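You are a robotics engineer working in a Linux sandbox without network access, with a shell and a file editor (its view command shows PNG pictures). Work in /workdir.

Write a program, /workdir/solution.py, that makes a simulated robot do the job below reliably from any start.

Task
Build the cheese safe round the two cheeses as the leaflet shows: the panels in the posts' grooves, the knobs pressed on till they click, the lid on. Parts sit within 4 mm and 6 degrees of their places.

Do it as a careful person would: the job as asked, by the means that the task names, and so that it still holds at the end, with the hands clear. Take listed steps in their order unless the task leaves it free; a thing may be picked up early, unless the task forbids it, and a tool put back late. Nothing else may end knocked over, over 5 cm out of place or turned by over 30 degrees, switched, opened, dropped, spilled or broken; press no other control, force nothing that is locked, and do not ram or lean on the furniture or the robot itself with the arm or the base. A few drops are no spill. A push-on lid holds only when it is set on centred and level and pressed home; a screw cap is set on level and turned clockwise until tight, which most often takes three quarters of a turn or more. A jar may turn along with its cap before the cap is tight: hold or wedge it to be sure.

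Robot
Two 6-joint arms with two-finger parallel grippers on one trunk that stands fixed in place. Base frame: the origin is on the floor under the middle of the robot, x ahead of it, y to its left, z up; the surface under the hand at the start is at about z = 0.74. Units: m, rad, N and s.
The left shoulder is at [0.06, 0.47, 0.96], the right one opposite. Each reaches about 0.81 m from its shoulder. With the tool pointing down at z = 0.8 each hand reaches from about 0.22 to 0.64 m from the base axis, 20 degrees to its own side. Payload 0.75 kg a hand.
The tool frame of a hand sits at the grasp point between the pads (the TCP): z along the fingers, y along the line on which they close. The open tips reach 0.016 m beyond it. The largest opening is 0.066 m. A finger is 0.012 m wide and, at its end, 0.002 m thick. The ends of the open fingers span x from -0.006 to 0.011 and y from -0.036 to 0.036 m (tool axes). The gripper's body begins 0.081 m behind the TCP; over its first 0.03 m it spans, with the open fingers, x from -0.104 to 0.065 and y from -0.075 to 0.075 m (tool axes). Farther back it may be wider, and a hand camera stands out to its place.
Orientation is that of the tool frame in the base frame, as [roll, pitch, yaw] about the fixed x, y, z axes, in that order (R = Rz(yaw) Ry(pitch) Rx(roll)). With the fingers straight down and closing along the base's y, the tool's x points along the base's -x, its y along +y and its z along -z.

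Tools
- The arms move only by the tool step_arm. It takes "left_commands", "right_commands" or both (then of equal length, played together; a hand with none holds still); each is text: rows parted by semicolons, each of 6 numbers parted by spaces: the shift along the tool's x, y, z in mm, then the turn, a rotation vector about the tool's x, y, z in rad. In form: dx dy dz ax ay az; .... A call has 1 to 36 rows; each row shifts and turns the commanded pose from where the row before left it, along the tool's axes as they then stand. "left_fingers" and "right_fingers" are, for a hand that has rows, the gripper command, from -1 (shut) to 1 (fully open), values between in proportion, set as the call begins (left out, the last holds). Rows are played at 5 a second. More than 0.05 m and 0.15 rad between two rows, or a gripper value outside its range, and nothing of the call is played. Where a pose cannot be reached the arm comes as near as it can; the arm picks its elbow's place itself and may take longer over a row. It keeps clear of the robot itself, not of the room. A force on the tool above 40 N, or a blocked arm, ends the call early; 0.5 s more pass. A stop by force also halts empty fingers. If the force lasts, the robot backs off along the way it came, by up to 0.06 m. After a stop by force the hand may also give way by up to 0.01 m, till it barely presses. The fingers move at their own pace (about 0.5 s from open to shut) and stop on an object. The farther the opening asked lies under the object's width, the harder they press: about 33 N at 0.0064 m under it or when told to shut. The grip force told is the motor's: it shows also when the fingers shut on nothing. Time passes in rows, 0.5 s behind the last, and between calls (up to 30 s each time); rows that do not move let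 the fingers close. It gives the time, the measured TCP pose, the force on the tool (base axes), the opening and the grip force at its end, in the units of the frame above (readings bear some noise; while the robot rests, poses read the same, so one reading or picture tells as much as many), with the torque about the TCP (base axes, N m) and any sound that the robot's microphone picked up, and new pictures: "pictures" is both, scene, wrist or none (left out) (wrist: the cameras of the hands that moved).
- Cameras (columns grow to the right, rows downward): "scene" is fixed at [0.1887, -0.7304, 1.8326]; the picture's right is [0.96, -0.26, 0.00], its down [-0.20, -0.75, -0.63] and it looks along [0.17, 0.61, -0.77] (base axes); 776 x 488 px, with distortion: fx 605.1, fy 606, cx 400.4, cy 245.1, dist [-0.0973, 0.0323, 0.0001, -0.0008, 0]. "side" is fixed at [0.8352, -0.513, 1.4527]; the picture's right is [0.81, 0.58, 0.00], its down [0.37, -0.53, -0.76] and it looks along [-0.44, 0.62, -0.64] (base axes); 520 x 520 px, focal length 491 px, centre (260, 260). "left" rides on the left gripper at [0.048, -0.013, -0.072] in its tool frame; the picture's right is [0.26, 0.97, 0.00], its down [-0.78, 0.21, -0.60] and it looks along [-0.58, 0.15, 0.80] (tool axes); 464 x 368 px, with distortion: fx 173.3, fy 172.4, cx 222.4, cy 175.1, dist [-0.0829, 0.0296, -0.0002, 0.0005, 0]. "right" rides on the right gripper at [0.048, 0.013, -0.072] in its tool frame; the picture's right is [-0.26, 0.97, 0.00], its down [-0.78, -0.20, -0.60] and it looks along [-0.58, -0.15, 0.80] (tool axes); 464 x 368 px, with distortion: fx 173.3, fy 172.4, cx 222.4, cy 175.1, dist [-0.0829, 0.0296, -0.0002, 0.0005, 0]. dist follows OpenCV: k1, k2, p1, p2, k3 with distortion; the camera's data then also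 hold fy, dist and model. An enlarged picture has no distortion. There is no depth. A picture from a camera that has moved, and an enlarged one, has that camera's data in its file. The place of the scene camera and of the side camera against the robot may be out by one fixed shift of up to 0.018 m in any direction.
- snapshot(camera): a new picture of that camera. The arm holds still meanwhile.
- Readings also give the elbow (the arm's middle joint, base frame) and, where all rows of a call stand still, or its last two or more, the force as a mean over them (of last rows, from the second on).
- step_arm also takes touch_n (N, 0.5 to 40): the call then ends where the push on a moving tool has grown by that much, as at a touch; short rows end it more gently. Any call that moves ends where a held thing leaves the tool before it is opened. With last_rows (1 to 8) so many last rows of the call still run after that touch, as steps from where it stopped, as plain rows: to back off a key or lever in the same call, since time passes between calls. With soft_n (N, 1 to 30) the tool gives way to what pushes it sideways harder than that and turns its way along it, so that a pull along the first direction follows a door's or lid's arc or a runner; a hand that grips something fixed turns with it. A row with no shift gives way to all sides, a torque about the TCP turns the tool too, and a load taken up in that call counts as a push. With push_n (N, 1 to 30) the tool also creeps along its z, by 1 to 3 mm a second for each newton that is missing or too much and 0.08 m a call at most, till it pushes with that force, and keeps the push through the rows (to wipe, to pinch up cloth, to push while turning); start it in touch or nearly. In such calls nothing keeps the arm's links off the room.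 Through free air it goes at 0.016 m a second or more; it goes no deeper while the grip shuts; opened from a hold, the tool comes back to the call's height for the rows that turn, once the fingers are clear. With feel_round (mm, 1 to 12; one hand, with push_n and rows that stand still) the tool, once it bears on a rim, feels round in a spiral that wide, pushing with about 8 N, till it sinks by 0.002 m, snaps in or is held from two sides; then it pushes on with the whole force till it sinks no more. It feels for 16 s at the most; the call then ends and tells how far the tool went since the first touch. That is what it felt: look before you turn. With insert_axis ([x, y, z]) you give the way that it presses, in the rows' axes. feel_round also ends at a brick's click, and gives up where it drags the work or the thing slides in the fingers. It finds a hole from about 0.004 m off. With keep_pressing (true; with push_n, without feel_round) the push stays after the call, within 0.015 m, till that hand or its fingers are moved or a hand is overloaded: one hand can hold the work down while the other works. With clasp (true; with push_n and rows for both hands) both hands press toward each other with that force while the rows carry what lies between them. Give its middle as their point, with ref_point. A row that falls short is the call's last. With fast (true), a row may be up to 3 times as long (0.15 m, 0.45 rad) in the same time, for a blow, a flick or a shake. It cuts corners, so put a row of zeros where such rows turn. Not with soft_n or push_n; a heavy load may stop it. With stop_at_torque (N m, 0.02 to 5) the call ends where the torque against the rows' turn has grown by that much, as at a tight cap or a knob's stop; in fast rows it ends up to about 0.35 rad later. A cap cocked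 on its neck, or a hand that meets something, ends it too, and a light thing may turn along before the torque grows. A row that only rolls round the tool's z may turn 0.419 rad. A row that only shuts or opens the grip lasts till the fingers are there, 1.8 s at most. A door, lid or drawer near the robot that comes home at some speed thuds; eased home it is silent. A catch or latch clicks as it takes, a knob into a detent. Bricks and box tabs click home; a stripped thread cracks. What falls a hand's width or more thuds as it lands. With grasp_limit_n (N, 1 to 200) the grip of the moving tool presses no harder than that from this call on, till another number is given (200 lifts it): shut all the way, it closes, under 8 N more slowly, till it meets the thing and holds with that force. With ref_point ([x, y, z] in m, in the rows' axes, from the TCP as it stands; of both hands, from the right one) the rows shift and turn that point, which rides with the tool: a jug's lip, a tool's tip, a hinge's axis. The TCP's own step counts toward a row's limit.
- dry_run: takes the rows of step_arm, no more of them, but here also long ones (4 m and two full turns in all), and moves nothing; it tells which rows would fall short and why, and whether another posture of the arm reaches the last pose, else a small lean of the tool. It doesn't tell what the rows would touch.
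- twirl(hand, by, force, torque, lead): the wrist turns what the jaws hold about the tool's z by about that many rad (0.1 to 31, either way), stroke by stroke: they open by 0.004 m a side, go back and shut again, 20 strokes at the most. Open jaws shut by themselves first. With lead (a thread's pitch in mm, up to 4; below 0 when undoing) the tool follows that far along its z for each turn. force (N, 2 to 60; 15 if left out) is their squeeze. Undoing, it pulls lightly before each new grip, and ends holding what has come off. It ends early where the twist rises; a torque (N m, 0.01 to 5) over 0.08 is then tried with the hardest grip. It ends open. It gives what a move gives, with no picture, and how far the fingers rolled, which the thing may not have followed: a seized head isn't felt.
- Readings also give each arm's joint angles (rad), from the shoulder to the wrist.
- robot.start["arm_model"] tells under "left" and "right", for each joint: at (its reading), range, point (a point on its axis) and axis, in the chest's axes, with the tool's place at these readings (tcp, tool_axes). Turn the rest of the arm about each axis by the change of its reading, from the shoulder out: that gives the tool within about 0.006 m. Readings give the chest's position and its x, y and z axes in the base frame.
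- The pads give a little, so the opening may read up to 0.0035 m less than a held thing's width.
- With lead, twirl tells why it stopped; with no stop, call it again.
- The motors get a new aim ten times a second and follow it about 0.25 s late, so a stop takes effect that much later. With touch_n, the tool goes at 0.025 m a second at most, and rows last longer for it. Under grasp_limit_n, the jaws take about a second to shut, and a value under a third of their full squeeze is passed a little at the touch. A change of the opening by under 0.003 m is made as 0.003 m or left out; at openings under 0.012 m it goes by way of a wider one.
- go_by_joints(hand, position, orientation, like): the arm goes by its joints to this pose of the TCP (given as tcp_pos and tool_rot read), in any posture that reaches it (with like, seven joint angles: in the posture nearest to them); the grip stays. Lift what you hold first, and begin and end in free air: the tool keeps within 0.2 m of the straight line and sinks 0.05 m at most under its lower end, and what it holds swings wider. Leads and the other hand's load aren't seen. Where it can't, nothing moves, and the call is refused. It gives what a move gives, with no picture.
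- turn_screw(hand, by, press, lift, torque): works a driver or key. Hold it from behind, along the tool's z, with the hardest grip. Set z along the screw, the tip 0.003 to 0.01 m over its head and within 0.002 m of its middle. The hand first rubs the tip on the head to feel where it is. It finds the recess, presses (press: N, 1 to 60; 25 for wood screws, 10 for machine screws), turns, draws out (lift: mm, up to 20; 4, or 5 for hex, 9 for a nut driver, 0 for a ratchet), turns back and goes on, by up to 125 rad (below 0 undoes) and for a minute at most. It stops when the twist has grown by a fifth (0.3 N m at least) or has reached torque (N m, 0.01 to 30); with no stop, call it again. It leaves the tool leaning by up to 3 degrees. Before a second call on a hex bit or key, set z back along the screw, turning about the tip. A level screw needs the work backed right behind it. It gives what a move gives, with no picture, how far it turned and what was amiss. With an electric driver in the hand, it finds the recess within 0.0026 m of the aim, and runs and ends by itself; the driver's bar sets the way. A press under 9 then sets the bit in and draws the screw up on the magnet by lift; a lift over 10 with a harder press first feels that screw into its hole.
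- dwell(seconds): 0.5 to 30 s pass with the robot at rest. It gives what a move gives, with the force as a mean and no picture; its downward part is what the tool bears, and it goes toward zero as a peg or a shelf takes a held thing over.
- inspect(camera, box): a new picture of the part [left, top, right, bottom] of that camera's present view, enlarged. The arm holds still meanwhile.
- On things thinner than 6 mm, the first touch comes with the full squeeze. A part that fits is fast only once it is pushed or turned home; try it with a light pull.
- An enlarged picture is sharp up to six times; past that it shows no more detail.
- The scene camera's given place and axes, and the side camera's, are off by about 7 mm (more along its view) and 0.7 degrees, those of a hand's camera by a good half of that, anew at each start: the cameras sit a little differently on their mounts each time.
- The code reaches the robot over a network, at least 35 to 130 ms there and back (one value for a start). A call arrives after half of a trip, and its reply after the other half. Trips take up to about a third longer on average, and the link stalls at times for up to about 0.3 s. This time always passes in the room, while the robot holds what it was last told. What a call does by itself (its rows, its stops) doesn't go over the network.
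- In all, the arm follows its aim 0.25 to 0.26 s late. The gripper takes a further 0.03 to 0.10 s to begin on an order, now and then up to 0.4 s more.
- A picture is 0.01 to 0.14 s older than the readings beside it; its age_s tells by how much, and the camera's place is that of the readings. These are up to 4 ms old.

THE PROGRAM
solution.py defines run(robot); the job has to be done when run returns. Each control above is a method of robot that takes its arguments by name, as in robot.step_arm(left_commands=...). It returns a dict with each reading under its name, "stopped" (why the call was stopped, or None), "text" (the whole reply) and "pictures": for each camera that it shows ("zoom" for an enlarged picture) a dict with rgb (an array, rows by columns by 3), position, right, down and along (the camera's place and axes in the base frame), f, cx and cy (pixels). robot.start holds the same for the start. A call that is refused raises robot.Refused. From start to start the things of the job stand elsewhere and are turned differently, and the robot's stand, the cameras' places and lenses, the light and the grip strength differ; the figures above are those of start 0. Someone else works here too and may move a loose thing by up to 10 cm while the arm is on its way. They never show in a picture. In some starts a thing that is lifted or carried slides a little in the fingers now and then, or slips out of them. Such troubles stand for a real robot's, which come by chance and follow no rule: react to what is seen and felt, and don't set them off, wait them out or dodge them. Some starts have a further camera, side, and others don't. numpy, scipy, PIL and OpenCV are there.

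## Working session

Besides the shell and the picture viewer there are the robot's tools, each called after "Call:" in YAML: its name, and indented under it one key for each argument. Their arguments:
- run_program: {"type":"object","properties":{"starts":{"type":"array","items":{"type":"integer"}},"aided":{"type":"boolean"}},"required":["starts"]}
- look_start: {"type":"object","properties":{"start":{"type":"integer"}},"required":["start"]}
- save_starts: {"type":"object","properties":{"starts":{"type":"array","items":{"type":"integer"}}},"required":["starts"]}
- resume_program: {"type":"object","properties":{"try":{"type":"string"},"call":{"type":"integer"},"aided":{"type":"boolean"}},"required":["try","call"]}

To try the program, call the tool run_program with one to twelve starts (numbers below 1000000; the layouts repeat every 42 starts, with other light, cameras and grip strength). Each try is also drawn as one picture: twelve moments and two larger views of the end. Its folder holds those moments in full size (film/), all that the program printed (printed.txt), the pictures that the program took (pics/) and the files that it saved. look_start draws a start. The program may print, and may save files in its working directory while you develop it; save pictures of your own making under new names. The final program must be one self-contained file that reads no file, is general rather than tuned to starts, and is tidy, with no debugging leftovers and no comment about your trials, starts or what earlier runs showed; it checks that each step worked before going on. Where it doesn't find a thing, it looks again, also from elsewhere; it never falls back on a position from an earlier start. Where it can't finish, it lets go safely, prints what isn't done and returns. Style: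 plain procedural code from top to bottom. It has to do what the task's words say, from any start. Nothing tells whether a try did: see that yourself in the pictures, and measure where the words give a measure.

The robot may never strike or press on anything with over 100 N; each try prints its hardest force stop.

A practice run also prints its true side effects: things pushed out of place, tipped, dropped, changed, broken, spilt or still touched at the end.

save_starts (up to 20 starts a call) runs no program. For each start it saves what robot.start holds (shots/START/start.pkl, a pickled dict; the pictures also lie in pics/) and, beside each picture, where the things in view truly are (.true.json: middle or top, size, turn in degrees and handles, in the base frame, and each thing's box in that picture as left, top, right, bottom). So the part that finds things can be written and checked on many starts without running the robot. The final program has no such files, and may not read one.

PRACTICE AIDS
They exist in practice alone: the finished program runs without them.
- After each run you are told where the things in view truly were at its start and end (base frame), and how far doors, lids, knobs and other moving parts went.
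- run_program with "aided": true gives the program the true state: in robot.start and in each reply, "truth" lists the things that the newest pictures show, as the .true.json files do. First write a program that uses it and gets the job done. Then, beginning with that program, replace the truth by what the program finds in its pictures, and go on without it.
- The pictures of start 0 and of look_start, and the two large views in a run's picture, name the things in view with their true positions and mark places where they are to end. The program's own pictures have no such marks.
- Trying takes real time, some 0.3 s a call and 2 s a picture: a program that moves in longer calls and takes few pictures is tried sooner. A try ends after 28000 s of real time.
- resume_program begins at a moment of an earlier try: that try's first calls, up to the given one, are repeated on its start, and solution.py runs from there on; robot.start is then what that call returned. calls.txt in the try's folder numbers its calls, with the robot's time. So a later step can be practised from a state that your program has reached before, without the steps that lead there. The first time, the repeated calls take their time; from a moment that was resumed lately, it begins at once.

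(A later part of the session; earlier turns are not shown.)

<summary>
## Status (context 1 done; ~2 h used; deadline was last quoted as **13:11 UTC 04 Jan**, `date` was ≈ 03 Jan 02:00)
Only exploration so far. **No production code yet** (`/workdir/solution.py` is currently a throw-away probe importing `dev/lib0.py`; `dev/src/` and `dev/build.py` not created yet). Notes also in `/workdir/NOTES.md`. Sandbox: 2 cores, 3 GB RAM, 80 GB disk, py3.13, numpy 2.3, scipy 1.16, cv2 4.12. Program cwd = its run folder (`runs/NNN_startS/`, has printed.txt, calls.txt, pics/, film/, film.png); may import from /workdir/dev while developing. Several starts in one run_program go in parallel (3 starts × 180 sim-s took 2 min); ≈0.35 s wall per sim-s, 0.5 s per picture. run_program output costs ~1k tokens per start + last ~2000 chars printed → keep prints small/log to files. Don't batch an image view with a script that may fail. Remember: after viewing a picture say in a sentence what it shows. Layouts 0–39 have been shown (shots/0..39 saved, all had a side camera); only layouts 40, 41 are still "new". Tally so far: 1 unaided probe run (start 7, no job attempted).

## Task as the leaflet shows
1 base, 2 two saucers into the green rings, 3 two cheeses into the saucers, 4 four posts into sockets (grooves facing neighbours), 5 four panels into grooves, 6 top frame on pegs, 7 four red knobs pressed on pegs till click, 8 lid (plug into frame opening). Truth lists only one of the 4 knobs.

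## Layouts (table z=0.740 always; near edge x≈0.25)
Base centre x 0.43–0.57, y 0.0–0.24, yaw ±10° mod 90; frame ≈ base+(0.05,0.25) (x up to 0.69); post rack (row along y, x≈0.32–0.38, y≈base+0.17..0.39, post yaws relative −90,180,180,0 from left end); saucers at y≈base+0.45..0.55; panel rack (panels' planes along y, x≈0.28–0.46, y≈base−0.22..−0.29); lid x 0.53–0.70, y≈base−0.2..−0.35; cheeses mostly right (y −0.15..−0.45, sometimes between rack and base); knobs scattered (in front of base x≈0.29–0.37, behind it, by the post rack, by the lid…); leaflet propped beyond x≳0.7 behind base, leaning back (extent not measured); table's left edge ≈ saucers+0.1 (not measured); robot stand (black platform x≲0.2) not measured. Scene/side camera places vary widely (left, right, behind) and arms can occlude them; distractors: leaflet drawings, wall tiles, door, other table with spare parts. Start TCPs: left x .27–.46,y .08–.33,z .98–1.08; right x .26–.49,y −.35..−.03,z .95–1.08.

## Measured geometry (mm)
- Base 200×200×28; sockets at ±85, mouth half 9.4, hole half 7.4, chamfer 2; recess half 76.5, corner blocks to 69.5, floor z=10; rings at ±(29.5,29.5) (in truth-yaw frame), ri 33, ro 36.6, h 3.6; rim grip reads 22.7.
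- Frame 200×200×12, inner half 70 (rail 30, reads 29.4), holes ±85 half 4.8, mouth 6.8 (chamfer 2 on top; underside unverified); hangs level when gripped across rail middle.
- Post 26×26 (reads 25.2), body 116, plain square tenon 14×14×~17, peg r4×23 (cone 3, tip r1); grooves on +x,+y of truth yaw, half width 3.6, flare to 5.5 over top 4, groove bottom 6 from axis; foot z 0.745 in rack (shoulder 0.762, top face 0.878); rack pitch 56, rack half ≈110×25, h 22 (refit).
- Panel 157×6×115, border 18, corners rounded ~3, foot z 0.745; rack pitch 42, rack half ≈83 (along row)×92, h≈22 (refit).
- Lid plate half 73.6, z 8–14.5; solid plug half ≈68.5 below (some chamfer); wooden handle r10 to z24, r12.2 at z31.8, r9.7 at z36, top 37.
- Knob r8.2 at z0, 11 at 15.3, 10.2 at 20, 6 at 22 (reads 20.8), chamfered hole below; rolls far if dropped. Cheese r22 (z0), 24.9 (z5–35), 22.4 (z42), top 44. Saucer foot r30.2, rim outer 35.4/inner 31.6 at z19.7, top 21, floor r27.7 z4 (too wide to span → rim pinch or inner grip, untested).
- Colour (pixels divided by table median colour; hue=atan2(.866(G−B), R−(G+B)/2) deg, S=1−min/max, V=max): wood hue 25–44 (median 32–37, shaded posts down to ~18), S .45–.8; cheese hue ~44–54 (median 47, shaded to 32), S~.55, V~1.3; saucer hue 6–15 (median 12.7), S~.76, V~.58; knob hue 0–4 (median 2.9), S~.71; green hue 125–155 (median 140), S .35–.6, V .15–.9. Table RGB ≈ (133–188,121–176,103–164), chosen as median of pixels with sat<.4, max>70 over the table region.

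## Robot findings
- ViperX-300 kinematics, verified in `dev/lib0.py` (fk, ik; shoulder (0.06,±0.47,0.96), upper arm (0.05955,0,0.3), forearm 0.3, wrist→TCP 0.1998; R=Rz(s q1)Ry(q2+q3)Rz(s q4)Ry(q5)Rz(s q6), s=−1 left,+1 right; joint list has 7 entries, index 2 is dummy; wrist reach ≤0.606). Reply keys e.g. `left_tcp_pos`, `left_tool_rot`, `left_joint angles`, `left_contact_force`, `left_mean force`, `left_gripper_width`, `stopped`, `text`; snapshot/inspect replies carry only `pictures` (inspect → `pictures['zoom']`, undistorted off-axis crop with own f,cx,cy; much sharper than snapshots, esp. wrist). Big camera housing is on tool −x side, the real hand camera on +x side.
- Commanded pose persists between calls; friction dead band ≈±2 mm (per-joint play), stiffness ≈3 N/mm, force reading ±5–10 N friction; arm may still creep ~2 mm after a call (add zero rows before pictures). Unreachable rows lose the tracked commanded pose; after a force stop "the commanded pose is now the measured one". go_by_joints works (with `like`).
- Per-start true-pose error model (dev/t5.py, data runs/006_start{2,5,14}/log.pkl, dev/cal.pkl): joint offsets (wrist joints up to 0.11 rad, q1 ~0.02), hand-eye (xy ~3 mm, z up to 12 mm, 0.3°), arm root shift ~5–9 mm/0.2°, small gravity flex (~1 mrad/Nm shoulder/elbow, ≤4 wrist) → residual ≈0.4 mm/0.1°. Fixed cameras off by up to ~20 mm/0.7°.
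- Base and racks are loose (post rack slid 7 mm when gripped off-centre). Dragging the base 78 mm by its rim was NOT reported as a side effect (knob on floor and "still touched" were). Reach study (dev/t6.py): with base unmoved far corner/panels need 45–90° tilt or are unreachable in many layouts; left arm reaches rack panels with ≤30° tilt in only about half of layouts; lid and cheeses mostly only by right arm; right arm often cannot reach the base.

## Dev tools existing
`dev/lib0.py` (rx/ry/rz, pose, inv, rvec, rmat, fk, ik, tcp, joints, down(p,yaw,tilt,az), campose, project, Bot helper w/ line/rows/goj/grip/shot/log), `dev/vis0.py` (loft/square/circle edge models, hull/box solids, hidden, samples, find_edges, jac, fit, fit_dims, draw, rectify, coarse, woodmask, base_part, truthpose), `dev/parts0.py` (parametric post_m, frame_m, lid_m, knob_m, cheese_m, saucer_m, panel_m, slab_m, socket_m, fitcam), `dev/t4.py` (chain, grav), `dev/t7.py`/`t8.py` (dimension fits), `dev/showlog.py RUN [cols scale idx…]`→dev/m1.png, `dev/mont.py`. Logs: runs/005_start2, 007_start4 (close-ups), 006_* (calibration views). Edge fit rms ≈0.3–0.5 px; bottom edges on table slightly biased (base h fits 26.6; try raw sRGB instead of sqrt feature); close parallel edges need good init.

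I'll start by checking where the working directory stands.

```bash
cd /workdir && ls -la . dev runs && cat dev/lib0.py
```

```text
.:
total 36
drwxr-xr-x  7 agent agent 4096 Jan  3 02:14 .
drwxr-xr-x 22 root  root  4096 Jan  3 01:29 ..
drwxr-xr-x  3 agent agent 4096 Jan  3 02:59 dev
drwxr-xr-x  2 agent agent 4096 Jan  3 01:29 pics
drwxr-xr-x  9 agent agent 4096 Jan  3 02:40 runs
drwxr-xr-x 42 agent agent 4096 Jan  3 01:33 shots
-rw-r--r--  1 agent agent 3043 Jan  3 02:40 solution.py
drwxr-xr-x  3 agent agent 4096 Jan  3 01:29 start0

dev:
total 4284
drwxr-xr-x 3 agent agent    4096 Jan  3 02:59 .
drwxr-xr-x 7 agent agent    4096 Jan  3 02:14 ..
drwxr-xr-x 2 agent agent    4096 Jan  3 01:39 __pycache__
-rw-r--r-- 1 agent agent  987016 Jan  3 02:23 cal.pkl
-rw-r--r-- 1 agent agent    4764 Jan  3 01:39 lib0.py
-rw-r--r-- 1 agent agent 2609692 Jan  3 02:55 m1.png
-rw-r--r-- 1 agent agent  699770 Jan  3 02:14 m2.png
-rw-r--r-- 1 agent agent     761 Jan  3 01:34 mont.py
-rw-r--r-- 1 agent agent    4770 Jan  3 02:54 parts0.py
-rw-r--r-- 1 agent agent     561 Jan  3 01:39 showlog.py
-rw-r--r-- 1 agent agent     710 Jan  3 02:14 t1.py
-rw-r--r-- 1 agent agent     707 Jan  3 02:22 t2.py
-rw-r--r-- 1 agent agent    1524 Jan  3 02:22 t3.py
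-rw-r--r-- 1 agent agent    2639 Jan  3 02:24 t4.py
-rw-r--r-- 1 agent agent    2012 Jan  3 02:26 t5.py
-rw-r--r-- 1 agent agent    1549 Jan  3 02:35 t6.py
-rw-r--r-- 1 agent agent    2553 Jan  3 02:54 t7.py
-rw-r--r-- 1 agent agent    2545 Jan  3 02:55 t8.py
-rw-r--r-- 1 agent agent    1515 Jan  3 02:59 t9.py
-rw-r--r-- 1 agent agent    8424 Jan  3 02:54 vis0.py

runs:
total 36
drwxr-xr-x 9 agent agent 4096 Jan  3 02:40 .
drwxr-xr-x 7 agent agent 4096 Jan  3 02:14 ..
drwxr-xr-x 4 agent agent 4096 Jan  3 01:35 003_start1
drwxr-xr-x 4 agent agent 4096 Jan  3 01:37 004_start7
drwxr-xr-x 4 agent agent 4096 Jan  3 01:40 005_start2
drwxr-xr-x 4 agent agent 4096 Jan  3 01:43 006_start14
drwxr-xr-x 4 agent agent 4096 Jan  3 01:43 006_start2
drwxr-xr-x 4 agent agent 4096 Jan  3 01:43 006_start5
drwxr-xr-x 4 agent agent 4096 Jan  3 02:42 007_start4
import numpy as np, cv2, pickle, time
from scipy.spatial.transform import Rotation as Rot
SIDE={'left':-1.0,'right':1.0}
LO=np.array([-3.05433,-1.81514,0.03491,-3.05433,-1.8326,-3.05433]); HI=np.array([3.05433,1.22173,3.10669,3.05433,2.19911,3.05433])
def rx(a): c,s=np.cos(a),np.sin(a); return np.array([[1,0,0],[0,c,-s],[0,s,c]])
def ry(a): c,s=np.cos(a),np.sin(a); return np.array([[c,0,s],[0,1,0],[-s,0,c]])
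def rz(a): c,s=np.cos(a),np.sin(a); return np.array([[c,-s,0],[s,c,0],[0,0,1]])
def pose(R=None,p=(0,0,0)):
    T=np.eye(4)
    if R is not None: T[:3,:3]=R
    T[:3,3]=p; return T
def inv(T): return pose(T[:3,:3].T,-T[:3,:3].T@T[:3,3])
def rvec(R): return Rot.from_matrix(R).as_rotvec()
def rmat(v): return cv2.Rodrigues(np.asarray(v,float))[0]
def fk(h,q):
    s=SIDE[h]; p=np.array([0.06,-0.47*s,0.96]); R=rz(s*q[0])@ry(q[1])
    p=p+R@[0.05955,0,0.3]; R=R@ry(q[2]); p=p+R@[0,0,0.3]
    R=R@rz(s*q[3])@ry(q[4])@rz(s*q[5]); return pose(R,p+R@[0,0,0.1998])
def ik(h,T,near=None):
    s=SIDE[h]; w=T[:3,3]-0.1998*T[:3,2]-[0.06,-0.47*s,0.96]
    psi=np.arctan2(w[1],w[0]); r=np.hypot(w[0],w[1]); d=np.linalg.norm(w); a=np.hypot(.05955,.3); b=.3; off=np.arctan2(.05955,.3)
    c=(d*d-a*a-b*b)/(2*a*b)
    if abs(c)>1: return None
    e=np.arccos(c); up=np.arctan2(r,w[2])-np.arctan2(b*np.sin(e),a+b*c)
    q=[s*psi,up-off,e+off]
    M=(rz(psi)@ry(q[1]+q[2])).T@T[:3,:3]; out=[]
    for g in (1,-1):
        qq=np.array(q+[s*np.arctan2(g*M[1,2],g*M[0,2]),g*np.arccos(np.clip(M[2,2],-1,1)),s*np.arctan2(g*M[2,1],-g*M[2,0])])
        if np.all(qq>LO) and np.all(qq<HI): out.append(qq)
    if not out: return None
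    if near is None: return out[0]
    return min(out,key=lambda x:np.abs(x-near).sum())
def tcp(r,h): return pose(Rot.from_euler('xyz',r[h+'_tool_rot']).as_matrix(),r[h+'_tcp_pos'])
def joints(r,h): return np.delete(np.array(r[h+'_joint angles']),2)
def down(p,yaw=0,tilt=0,az=0):
    """tool pointing down, turned by yaw, fingers leaning by tilt towards azimuth az"""
    return pose(rz(az)@ry(-tilt)@rz(-az)@rz(yaw)@ry(np.pi),p)
def campose(p): return pose(np.array([p['right'],p['down'],p['along']]).T,p['position'])
def project(p,X,T=None):
    T=campose(p) if T is None else T
    c=(np.atleast_2d(X)-T[:3,3])@T[:3,:3]; x=c[:,0]/c[:,2]; y=c[:,1]/c[:,2]
    if 'dist' in p:
        k1,k2,p1,p2,k3=p['dist']; r2=x*x+y*y; g=1+k1*r2+k2*r2*r2
        x,y=x*g+2*p1*x*y+p2*(r2+2*x*x),y*g+p1*(r2+2*y*y)+2*p2*x*y
    return np.c_[p['f']*x+p['cx'],p.get('fy',p['f'])*y+p['cy']]
class Bot:
    def __init__(s,robot):
        s.robot=robot; s.r=robot.start; s.cmd={h:tcp(s.r,h) for h in SIDE}; s.log=[]; s.cams=dict(robot.start.get('pictures',{}))
    def goj(s,h,T,like=None):
        kw={} if like is None else dict(like=list(map(float,np.insert(like,2,0))))
        s.r=s.robot.go_by_joints(hand=h,position=list(map(float,T[:3,3])),orientation=list(map(float,Rot.from_matrix(T[:3,:3]).as_euler('xyz'))),**kw); s.cmd[h]=T.copy(); return s.r
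    def rows(s,h,Ts,**kw):
        rows=[]; C=s.cmd[h]
        for T in Ts:
            D=inv(C)@T; rows.append(' '.join('%.3f'%v for v in D[:3,3]*1000)+' '+' '.join('%.5f'%v for v in rvec(D[:3,:3]))); C=T
        if 'fingers' in kw: kw[h+'_fingers']=kw.pop('fingers')
        for i in range(0,len(rows),36):
            s.r=s.robot.step_arm(**{h+'_commands':';'.join(rows[i:i+36])},**kw)
            if s.r['stopped']: print('STOP',s.r['stopped']); C=tcp(s.r,h); break
        s.cmd[h]=C.copy(); return s.r
    def line(s,h,T,step=0.03,turn=0.12,**kw):
        C=s.cmd[h]; v=rvec(C[:3,:3].T@T[:3,:3]); d=T[:3,3]-C[:3,3]
        n=int(max(np.linalg.norm(d)/step,np.linalg.norm(v)/turn))+1
        return s.rows(h,[pose(C[:3,:3]@rmat(v*k/n),C[:3,3]+d*k/n) for k in range(1,n+1)],**kw)
    def grip(s,h,v,n=4,**kw): return s.rows(h,[s.cmd[h]]*n,fingers=v,**kw)
    def cam(s,c):
        p=dict(s.cams[c])
        if c in SIDE:
            T=tcp(s.r,c)@inv(tcp(s.robot.start,c))@campose(p); p.update(position=T[:3,3],right=T[:3,0],down=T[:3,1],along=T[:3,2])
        return p
    def shot(s,c,pts=None,pad=0,tag=''):
        if pts is None: p=s.robot.snapshot(camera=c)['pictures'][c]
        else:
            p=s.cam(c); uv=project(p,np.array(pts)); H,W=p['rgb'].shape[:2]
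            lo=np.clip(uv.min(0)-pad,0,[W-20,H-20]); hi=np.clip(uv.max(0)+pad,lo+20,[W,H])
            p=s.robot.inspect(camera=c,box=[int(lo[0]),int(lo[1]),int(hi[0]),int(hi[1])])['pictures']['zoom']
        s.log.append(dict(tag=tag,cam=c,pic=p,r={k:v for k,v in s.r.items() if k not in('pictures','text')},cmd={h:s.cmd[h].copy() for h in SIDE})); return p
    def save(s): pickle.dump(s.log,open('log.pkl','wb'))
def boxpts(c,size):
    return np.array(c)+np.array([[i,j,k] for i in(-.5,.5) for j in(-.5,.5) for k in(-.5,.5)])*size
```

```bash
cd /workdir && cat dev/vis0.py dev/parts0.py
```

```text
import sys; sys.path.insert(0,'/workdir/dev')
from lib0 import *
from scipy.spatial import ConvexHull
from scipy.optimize import least_squares
def square(hx,z,c=(0,0),hy=None):
    hy=hx if hy is None else hy
    return np.array([[c[0]+hx,c[1]-hy,z],[c[0]+hx,c[1]+hy,z],[c[0]-hx,c[1]+hy,z],[c[0]-hx,c[1]-hy,z]],float)
def circle(r,z,c=(0,0),n=40):
    a=np.arange(n)*2*np.pi/n; return np.c_[c[0]+r*np.cos(a),c[1]+r*np.sin(a),np.full(n,z)]
def unit(v): return v/np.maximum(np.linalg.norm(v,axis=-1,keepdims=True),1e-12)
def loft(loops,first=(0,0,-1),last=(0,0,1)):
    """edges (p0,p1,n1,n2) of the skin through the loops; counter-clockwise loops going up give an outer wall"""
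    L=np.array(loops,float); N=np.roll(L,-1,1); n=L.shape[1]
    F=unit(np.cross(N[1:]-L[:-1],L[1:]-N[:-1]))
    C=np.concatenate([np.tile(first,(1,n,1)),F,np.tile(last,(1,n,1))])
    a=np.stack([L,N,C[:-1],C[1:]],2).reshape(-1,4,3)
    b=np.stack([L[:-1],L[1:],F,np.roll(F,1,1)],2).reshape(-1,4,3)
    return np.concatenate([a,b])
def hull(pts):
    e=ConvexHull(np.concatenate(pts) if isinstance(pts,list) else pts).equations
    return e[np.unique(np.round(e,5),axis=0,return_index=True)[1]]
def box(lo,hi): return hull(boxpts((np.array(lo)+hi)/2,np.array(hi)-lo))
def xf(T,X): return X@T[:3,:3].T+T[:3,3]
def hidden(X,eye,solids,slack=0.0004):
    out=np.zeros(len(X),bool)
    for S in solids:
        a=X@S[:,:3].T+S[:,3]+slack; b=S[:,:3]@eye+S[:,3]+slack
        with np.errstate(divide='ignore',invalid='ignore'): t=a/(a-b)
        t0=np.where(a>0,np.where(b>0,2,t),0).max(1); t1=np.where((a<=0)&(b>0),t,1).min(1)
        out|=t0<t1
    return out
def pix(p,c):
    return project(p,c,np.eye(4))
def samples(part,p,M,gap=5,others=()):
    """visible edge points of the part; M: part->camera. returns points, tangents (part frame), edge index"""
    E=part['edges']; eye=inv(M)[:3,3]; v=unit(eye-(E[:,0]+E[:,1])/2)
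    f1=(E[:,2]*v).sum(1); f2=(E[:,3]*v).sum(1); sharp=(E[:,2]*E[:,3]).sum(1)<0.85
    on=np.flatnonzero((f1*f2<0)|(sharp&(f1>0)&(f2>0)))
    a,b=xf(M,E[on,0]),xf(M,E[on,1]); ok=(a[:,2]>0.01)&(b[:,2]>0.01); on,a,b=on[ok],a[ok],b[ok]
    ln=np.minimum(np.linalg.norm(a[:,:2]/a[:,2:]-b[:,:2]/b[:,2:],axis=1)*p['f']/gap,400)
    cum=np.r_[0,np.cumsum(ln)]; s=np.arange(0.5,cum[-1]); k=np.searchsorted(cum,s)-1; t=((s-cum[k])/ln[k])[:,None]; k=on[k]
    X=E[k,0]*(1-t)+E[k,1]*t; D=unit(E[k,1]-E[k,0]); uv=pix(p,xf(M,X)); H,W=p['rgb'].shape[:2]
    ok=(uv[:,0]>3)&(uv[:,0]<W-4)&(uv[:,1]>3)&(uv[:,1]<H-4)
    ok[ok]&=~hidden(X[ok],eye,part['solids'])
    for o,Mo in others:
        ok[ok]&=~hidden(xf(inv(Mo)@M,X[ok]),inv(Mo)[:3,3],o['solids'])
    return X[ok],D[ok],k[ok]
def feat(p):
    if 'feat' not in p:
        g=cv2.GaussianBlur(p['rgb'].astype(np.float32),(0,0),0.7); l=np.sqrt(g+4); m=l.mean(2,keepdims=True)
        p['feat']=(m+2.0*(l-m)).astype(np.float32)
    return p['feat']
def find_edges(p,uv,nrm,reach,K=4):
    s=np.arange(-int(reach)-2,int(reach)+2.1,0.5); F=feat(p); prof=0
    if not len(uv): return np.zeros((0,K)),np.zeros((0,K))
    for o in (-1.5,0,1.5):
        g=(uv[:,None]+nrm[:,None]*s[None,:,None]+o*nrm[:,None,::-1]*[1,-1]).astype(np.float32)
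        prof=prof+cv2.remap(F,g[...,0],g[...,1],cv2.INTER_LINEAR,borderMode=cv2.BORDER_REPLICATE)/3
    G=np.linalg.norm(prof[:,2:]-prof[:,:-2],axis=2); s=s[2:-2]
    a,b,c=G[:,:-2],G[:,1:-1],G[:,2:]; pk=np.where((b>a)&(b>=c)&(b>0.15),b,0)
    i=np.argsort(-pk,1)[:,:K]; tk=lambda A:np.take_along_axis(A,i,1)
    off=s[i]+0.25*(tk(a)-tk(c))/np.minimum(tk(a)-2*tk(b)+tk(c),-1e-6)*(tk(pk)>0)
    return off,tk(pk)
def normals(p,M,X,D):
    uv=pix(p,xf(M,X)); t=unit(pix(p,xf(M,X+D*1e-4))-uv); return uv,t[:,::-1]*[1,-1]
def step6(x): return pose(rmat(x[3:]),x[:3])
def jac(p,M,X,nrm):
    c=xf(M,X); g=np.c_[nrm,-(nrm*c[:,:2]).sum(1)/c[:,2]]*p['f']/c[:,2:]@M[:3,:3]
    return np.c_[g,np.cross(X,g)]
def fit(part,p,M,sig=(10,6,4,2.5,1.5,1,0.7,0.7),prior=(0.02,0.1),others=(),gap=5):
    M0=M
    for s in sig:
        X,D,k=samples(part,p,M,gap,others); uv,n=normals(p,M,X,D); off,st=find_edges(p,uv,n,3*s+1); J=jac(p,M,X,n); x=np.zeros(6)
        P=np.diag(1/np.repeat(prior,3)**2); Dm=inv(M0)@M; e=np.r_[Dm[:3,3],rvec(Dm[:3,:3])]
        for _ in range(5):
            r=off-(J@x)[:,None]; w=np.minimum(st,1.0)*np.exp(-0.5*(r/s)**2); w=w/(w.sum(1,keepdims=True)+0.1)
            W=w.sum(1); H=J.T@(J*W[:,None])/s**2; x=np.linalg.solve(H+P,J.T@(w*off).sum(1)/s**2-P@e)
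        M=M@step6(x)
    r=off-(J@x)[:,None]; j=w.argmax(1); rr=r[np.arange(len(r)),j]; good=W>0.5
    return M,dict(frac=good.sum()/max(len(good),1),n=good.sum(),rms=np.sqrt(np.sum(rr[good]**2)/max(good.sum(),1)),H=H,X=X,k=k,r=rr,good=good,uv=uv+n*(rr+J@x)[:,None],nrm=n,D=D)
def draw(p,items,sc=1,img=None):
    im=cv2.resize(p['rgb'][:,:,::-1],None,fx=sc,fy=sc,interpolation=cv2.INTER_CUBIC).copy() if img is None else img
    for part,M in items:
        X,D,k=samples(part,p,M,4/sc,[(o,Mo) for o,Mo in items if Mo is not M])
        for u in (pix(p,xf(M,X))+.5)*sc-.5: cv2.circle(im,(int(round(u[0]*16)),int(round(u[1]*16))),10,(255,255,0),-1,cv2.LINE_AA,4)
    return im
def rectify(p,M,z,x0,x1,y0,y1,res):
    xs,ys=np.meshgrid(np.arange(x0,x1,res),np.arange(y1,y0,-res)); uv=pix(p,xf(M,np.c_[xs.ravel(),ys.ravel(),np.full(xs.size,z)])).astype(np.float32).reshape(*xs.shape,2)
    return cv2.remap(p['rgb'][:,:,::-1].copy(),uv[...,0],uv[...,1],cv2.INTER_CUBIC)
def coarse(part,p,M,mask):
    """turn the camera so that the part's outline overlaps the mask best"""
    H,W=mask.shape; uv=pix(p,xf(M,part['edges'][:,0])); m=np.zeros((H,W),np.float32); cv2.fillConvexPoly(m,cv2.convexHull(uv.astype(np.int32)),1)
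    m=cv2.resize(m,None,fx=.25,fy=.25,interpolation=cv2.INTER_AREA); m=m-0.5*cv2.dilate(m,np.ones((9,9)))
    k=cv2.resize(mask.astype(np.float32),None,fx=.25,fy=.25,interpolation=cv2.INTER_AREA)*2-1; R=int(p['f']*0.12/4)
    sc=cv2.matchTemplate(np.pad(k,R),m,cv2.TM_CCORR); j,i=np.unravel_index(sc.argmax(),sc.shape); d=np.array([i-R,j-R])*4.
    c=M[:3,3]; c2=c/c[2]+np.r_[d/p['f'],0]; ax=np.cross(unit(c),unit(c2)); return pose(rmat(ax))@M
def woodmask(p):
    h=cv2.cvtColor(p['rgb'],cv2.COLOR_RGB2HSV); return (h[...,0]>8)&(h[...,0]<26)&(h[...,1]>115)&(h[...,2]>40)
CORN=[(1,1),(-1,1),(-1,-1),(1,-1)]
def base_part(c=0.082,a1=0.0095,a0=0.0075,ch=0.003,w=0.072,blk=0.066,fl=0.010,rc=(0.028,0.028),ri=0.031,ro=0.035,rh=0.003,rings=True,h=0.028,o=0.1):
    E=[loft([square(o,0),square(o,h)])]; S=[box([-o,-o,0],[o,o,fl])]
    inner=lambda z:np.array([rz(k*np.pi/2)@v for k in range(4) for v in ([w,-blk,z],[w,blk,z],[blk,blk,z])])
    E.append(loft([inner(h),inner(fl)],(0,0,1),(0,0,1)))
    for k in range(4):
        T=pose(rz(k*np.pi/2)); q=xf(T,np.array([c,c,0]))
        E.append(loft([square(a1,h,q),square(a0,h-ch,q)],(0,0,1),(0,0,1))[:4])
        for lo,hi in (([w,-blk,0],[o,blk,h]),([blk,blk,0],[o,o,h-0.0001])): S.append(hull(xf(T,boxpts((np.array(lo)+hi)/2,np.array(hi)-lo))))
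    if rings:
        for g in (1,-1):
            q=np.array(rc)*g; E.append(loft([circle(ro,fl,q),circle(ro,fl+rh,q),circle(ri,fl+rh,q),circle(ri,fl,q)],(0,0,1),(0,0,1)))
    return dict(edges=np.concatenate(E),solids=S)
def truthpose(t): return pose(rz(np.radians(t['yaw'])),[t['centre'][0],t['centre'][1],t['foot_top_z'][0]])
def fit_dims(maker,dims,views,free,sig=(2,1.2,0.8,0.6),prior=(0.02,0.1),dprior=0.003):
    """views: list of [pic, M]; refines the poses and the named dimensions together"""
    dims=dict(dims)
    for s in sig:
        part=maker(**dims); A=np.eye(len(free))/dprior**2; g=np.zeros(len(free))
        alt=[maker(**{**dims,f:dims[f]+1e-5})['edges'] for f in free]; E=part['edges']; st=[]
        for v in views:
            p=v[0]; v[1],i=fit(part,p,v[1],sig=(s,s),prior=prior,gap=3); M=v[1]; ok=i['good']; X,k,n,r=i['X'][ok],i['k'][ok],i['nrm'][ok],i['r'][ok]
            J=jac(p,M,X,n); t=(np.linalg.norm(X-E[k,0],axis=1)/np.linalg.norm(E[k,1]-E[k,0],axis=1))[:,None]
            K=np.array([((a[k,0]*(1-t)+a[k,1]*t-X)*J[:,:3]).sum(1)/1e-5 for a in alt]).T
            Hi=np.linalg.inv(J.T@J+np.diag(1/np.repeat(prior,3)**2)); Kp=K-J@Hi@(J.T@K)
            A+=K.T@Kp; g+=Kp.T@r; st.append((i['frac'],i['rms']))
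        d=np.linalg.solve(A,g)
        for f,x in zip(free,d): dims[f]+=x
    print(np.round(np.mean(st,0),2),{f:(round(dims[f]*1000,2),round(float(s)*1000,2)) for f,s in zip(free,np.sqrt(np.diag(np.linalg.inv(A))))})
    return dims
from vis0 import *
def lathe(prof,n=40,c=(0,0),last=(0,0,1)): return loft([circle(r,z,c,n) for r,z in prof],last=last)
def lsolid(prof,c=(0,0)): return hull([circle(r,z,c,12) for r,z in prof])
def base_m(): return base_part(c=.085,a1=.009,w=.0765,blk=.0695,fl=.010,rc=(.0295,.0295),ri=.033,ro=.0366,rh=.0036)
def socket_m(a1=.0095,a0=.0075,ch=.003,c=.085):
    P=base_m(); E=[loft([square(.1,0),square(.1,.028)])]; inner=lambda z:np.array([rz(k*np.pi/2)@v for k in range(4) for v in ([.0765,-.0695,z],[.0765,.0695,z],[.0695,.0695,z])])
    E.append(loft([inner(.028),inner(.01)],(0,0,1),(0,0,1))); S=[box([-.1,-.1,0],[.1,.1,.01])]
    for k in range(4):
        q=rz(k*np.pi/2)@[c,c,0]; E.append(loft([square(a1,.028,q),square(a0,.028-ch,q),square(a0,.022,q)],(0,0,1),(0,0,1))[:8])
        for j in range(4): S.append(hull(xf(pose(rz(j*np.pi/2),q),np.array([[x,y,z] for y in(-.015,.015) for x,z in((a1,.028),(a0,.028-ch),(a0,0),(.015,0),(.015,.028))]))))
    return dict(edges=np.concatenate(E),solids=S)
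def frame_m(w=.070,h=.012,c=.085,a1=.007,a0=.0047,ch=.003):
    E=[loft([square(.1,0),square(.1,h)]),loft([square(w,h),square(w,0)],(0,0,1),(0,0,-1))]; S=[]
    for k in range(4):
        q=rz(k*np.pi/2)@[c,c,0]; E.append(loft([square(a1,h,q),square(a0,h-ch,q),square(a0,0,q)],(0,0,1),(0,0,-1))[:8])
        S.append(hull(xf(pose(rz(k*np.pi/2)),boxpts([(w+.1)/2,0,h/2],np.array([.1-w,2*w,h])))))
        for j in range(4): S.append(hull(xf(pose(rz(j*np.pi/2),q),np.array([[x,y,z] for y in(-.015,.015) for x,z in((a1,h),(a0,h-ch),(a0,0),(.015,0),(.015,h))]))))
    return dict(edges=np.concatenate(E),solids=S)
def post_m(hb=.116,t=.007,tl=.016,pr=.004,pl=.024,cl=.004,tr=.001,g=.00375,gf=.0055,fh=.005,gb=.006,o=.013):
    lp=lambda g,z:np.array([[x,y,z] for x,y in((o,-o),(o,-g),(gb,-g),(gb,g),(o,g),(o,o),(g,o),(g,gb),(-g,gb),(-g,o),(-o,o),(-o,-o))])
    peg=[(pr,hb),(pr,hb+pl-cl),(tr,hb+pl)]
    E=[loft([lp(g,0),lp(g,hb-fh),lp(gf,hb)]),loft([square(t,-tl),square(t,0)]),lathe(peg,24)]
    S=[box([-o,-o,0],[gb,-gf,hb]),box([-o,-o,0],[-gf,o,hb]),box([-o,-o,0],[gb,gb,hb]),lsolid(peg)]
    for sx,sy in((1,1),(1,-1),(-1,1)):
        S.append(hull(np.array([[sx*x,sy*y,z] for q,z in((g,0),(g,hb-fh),(gf,hb)) for x in(q,o) for y in(q,o)])))
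    return dict(edges=np.concatenate(E),solids=S)
def lid_m(o=.0735,p=.0685,p0=.066,hc=.003,hp=.008,h=.014,r0=.010,r1=.0095,r2=.012,z1=.024,z2=.031,r3=.009,z3=.036):
    kn=[(r0,h),(r1,z1),(r2,z2),(r3,z3),(.002,.037)]
    return dict(edges=np.concatenate([loft([square(p0,0),square(p,hc),square(p,hp)]),loft([square(o,hp),square(o,h)]),lathe(kn,24)]),solids=[box([-o,-o,hp],[o,o,h]),hull([square(p0,0),square(p,hc),square(p,hp)]),lsolid(kn[1:]),lsolid(kn[:2])])
def knob_m(r0=.0085,r1=.011,z1=.016,r2=.0098,z2=.020,r3=.006,z3=.022):
    pr=[(r0,0),(r1,z1),(r2,z2),(r3,z3)]; return dict(edges=lathe(pr),solids=[lsolid(pr)])
def cheese_m(r0=.022,r1=.0245,z1=.005,z2=.038,r2=.0243,r3=.0228,z3=.0425,r4=.019,z4=.044):
    pr=[(r0,0),(r1,z1),(r2,z2),(r3,z3),(r4,z4)]; return dict(edges=lathe(pr),solids=[lsolid(pr)])
def saucer_m(r0=.031,r1=.0355,z1=.019,ri=.032,z2=.0205,rf=.028,zf=.005):
    pr=[(r0,0),(r0,.003),(r1,z1),((r1+ri)/2,z2+.0005),(ri,z1),(rf,zf)]
    S=[hull(np.array([[r*np.cos(a),r*np.sin(a),z] for r,z in pr+[(rf,0)] for a in(k*np.pi/8,(k+1)*np.pi/8)])) for k in range(16)]+[lsolid([(r0,0),(r0,zf)])]
    return dict(edges=lathe(pr),solids=S)
def panel_m(a=.0785,t=.003,h=.115,b=.012,bt=.012,cx=.003,cz=.003,bx=.003,bz=.003):
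    R=pose(rx(np.pi/2)); out=lambda y:np.array([[x,z,y] for x,z in((a-bx,0),(a,bz),(a,h-cz),(a-cx,h),(cx-a,h),(-a,h-cz),(-a,bz),(bx-a,0))])
    inn=lambda y:square(a-b,y,(0,h/2),h/2-bt); E=np.concatenate([loft([out(-t),out(t)]),loft([inn(t),inn(0),inn(-t)],(0,0,1),(0,0,-1))[[0,1,2,3,8,9,10,11]]])@R[:3,:3].T
    return dict(edges=E,solids=[hull(xf(R,np.r_[out(-t),out(t)]))])
def slab_m(a,b,h): return dict(edges=loft([square(a,0,hy=b),square(a,h,hy=b)]),solids=[box([-a,-b,0],[a,b,h])])
def fitcam(items,C,sig=(8,5,3,2,1.2,.8,.6),prior=(0.02,0.02)):
    """items: (pic, part, world pose); refines the common camera pose"""
    x0=C
    for s in sig:
        P=np.diag(1/np.repeat(prior,3)**2); D=inv(C)@x0; H=P.copy(); g=P@np.r_[D[:3,3],rvec(D[:3,:3])]*-1*-1; 
        for p,part,T in items:
            M=inv(C)@T; X,Dd,k=samples(part,p,M); uv,n=normals(p,M,X,Dd); k_=max(1,p['f']/1200); off,st=find_edges(p,uv,n,3*s*k_+1)
            w=np.minimum(st,1)*np.exp(-.5*(off/s/k_)**2); w/=w.sum(1,keepdims=True)+.1; J=-jac(p,np.eye(4),xf(M,X),n)
            H+=J.T@(J*w.sum(1)[:,None])/(s*k_)**2; g+=J.T@(w*off).sum(1)/(s*k_)**2
        C=C@step6(np.linalg.solve(H,g))
    return C
import inspect as _i
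def defaults(f): return {k:v.default for k,v in _i.signature(f).parameters.items()}
```

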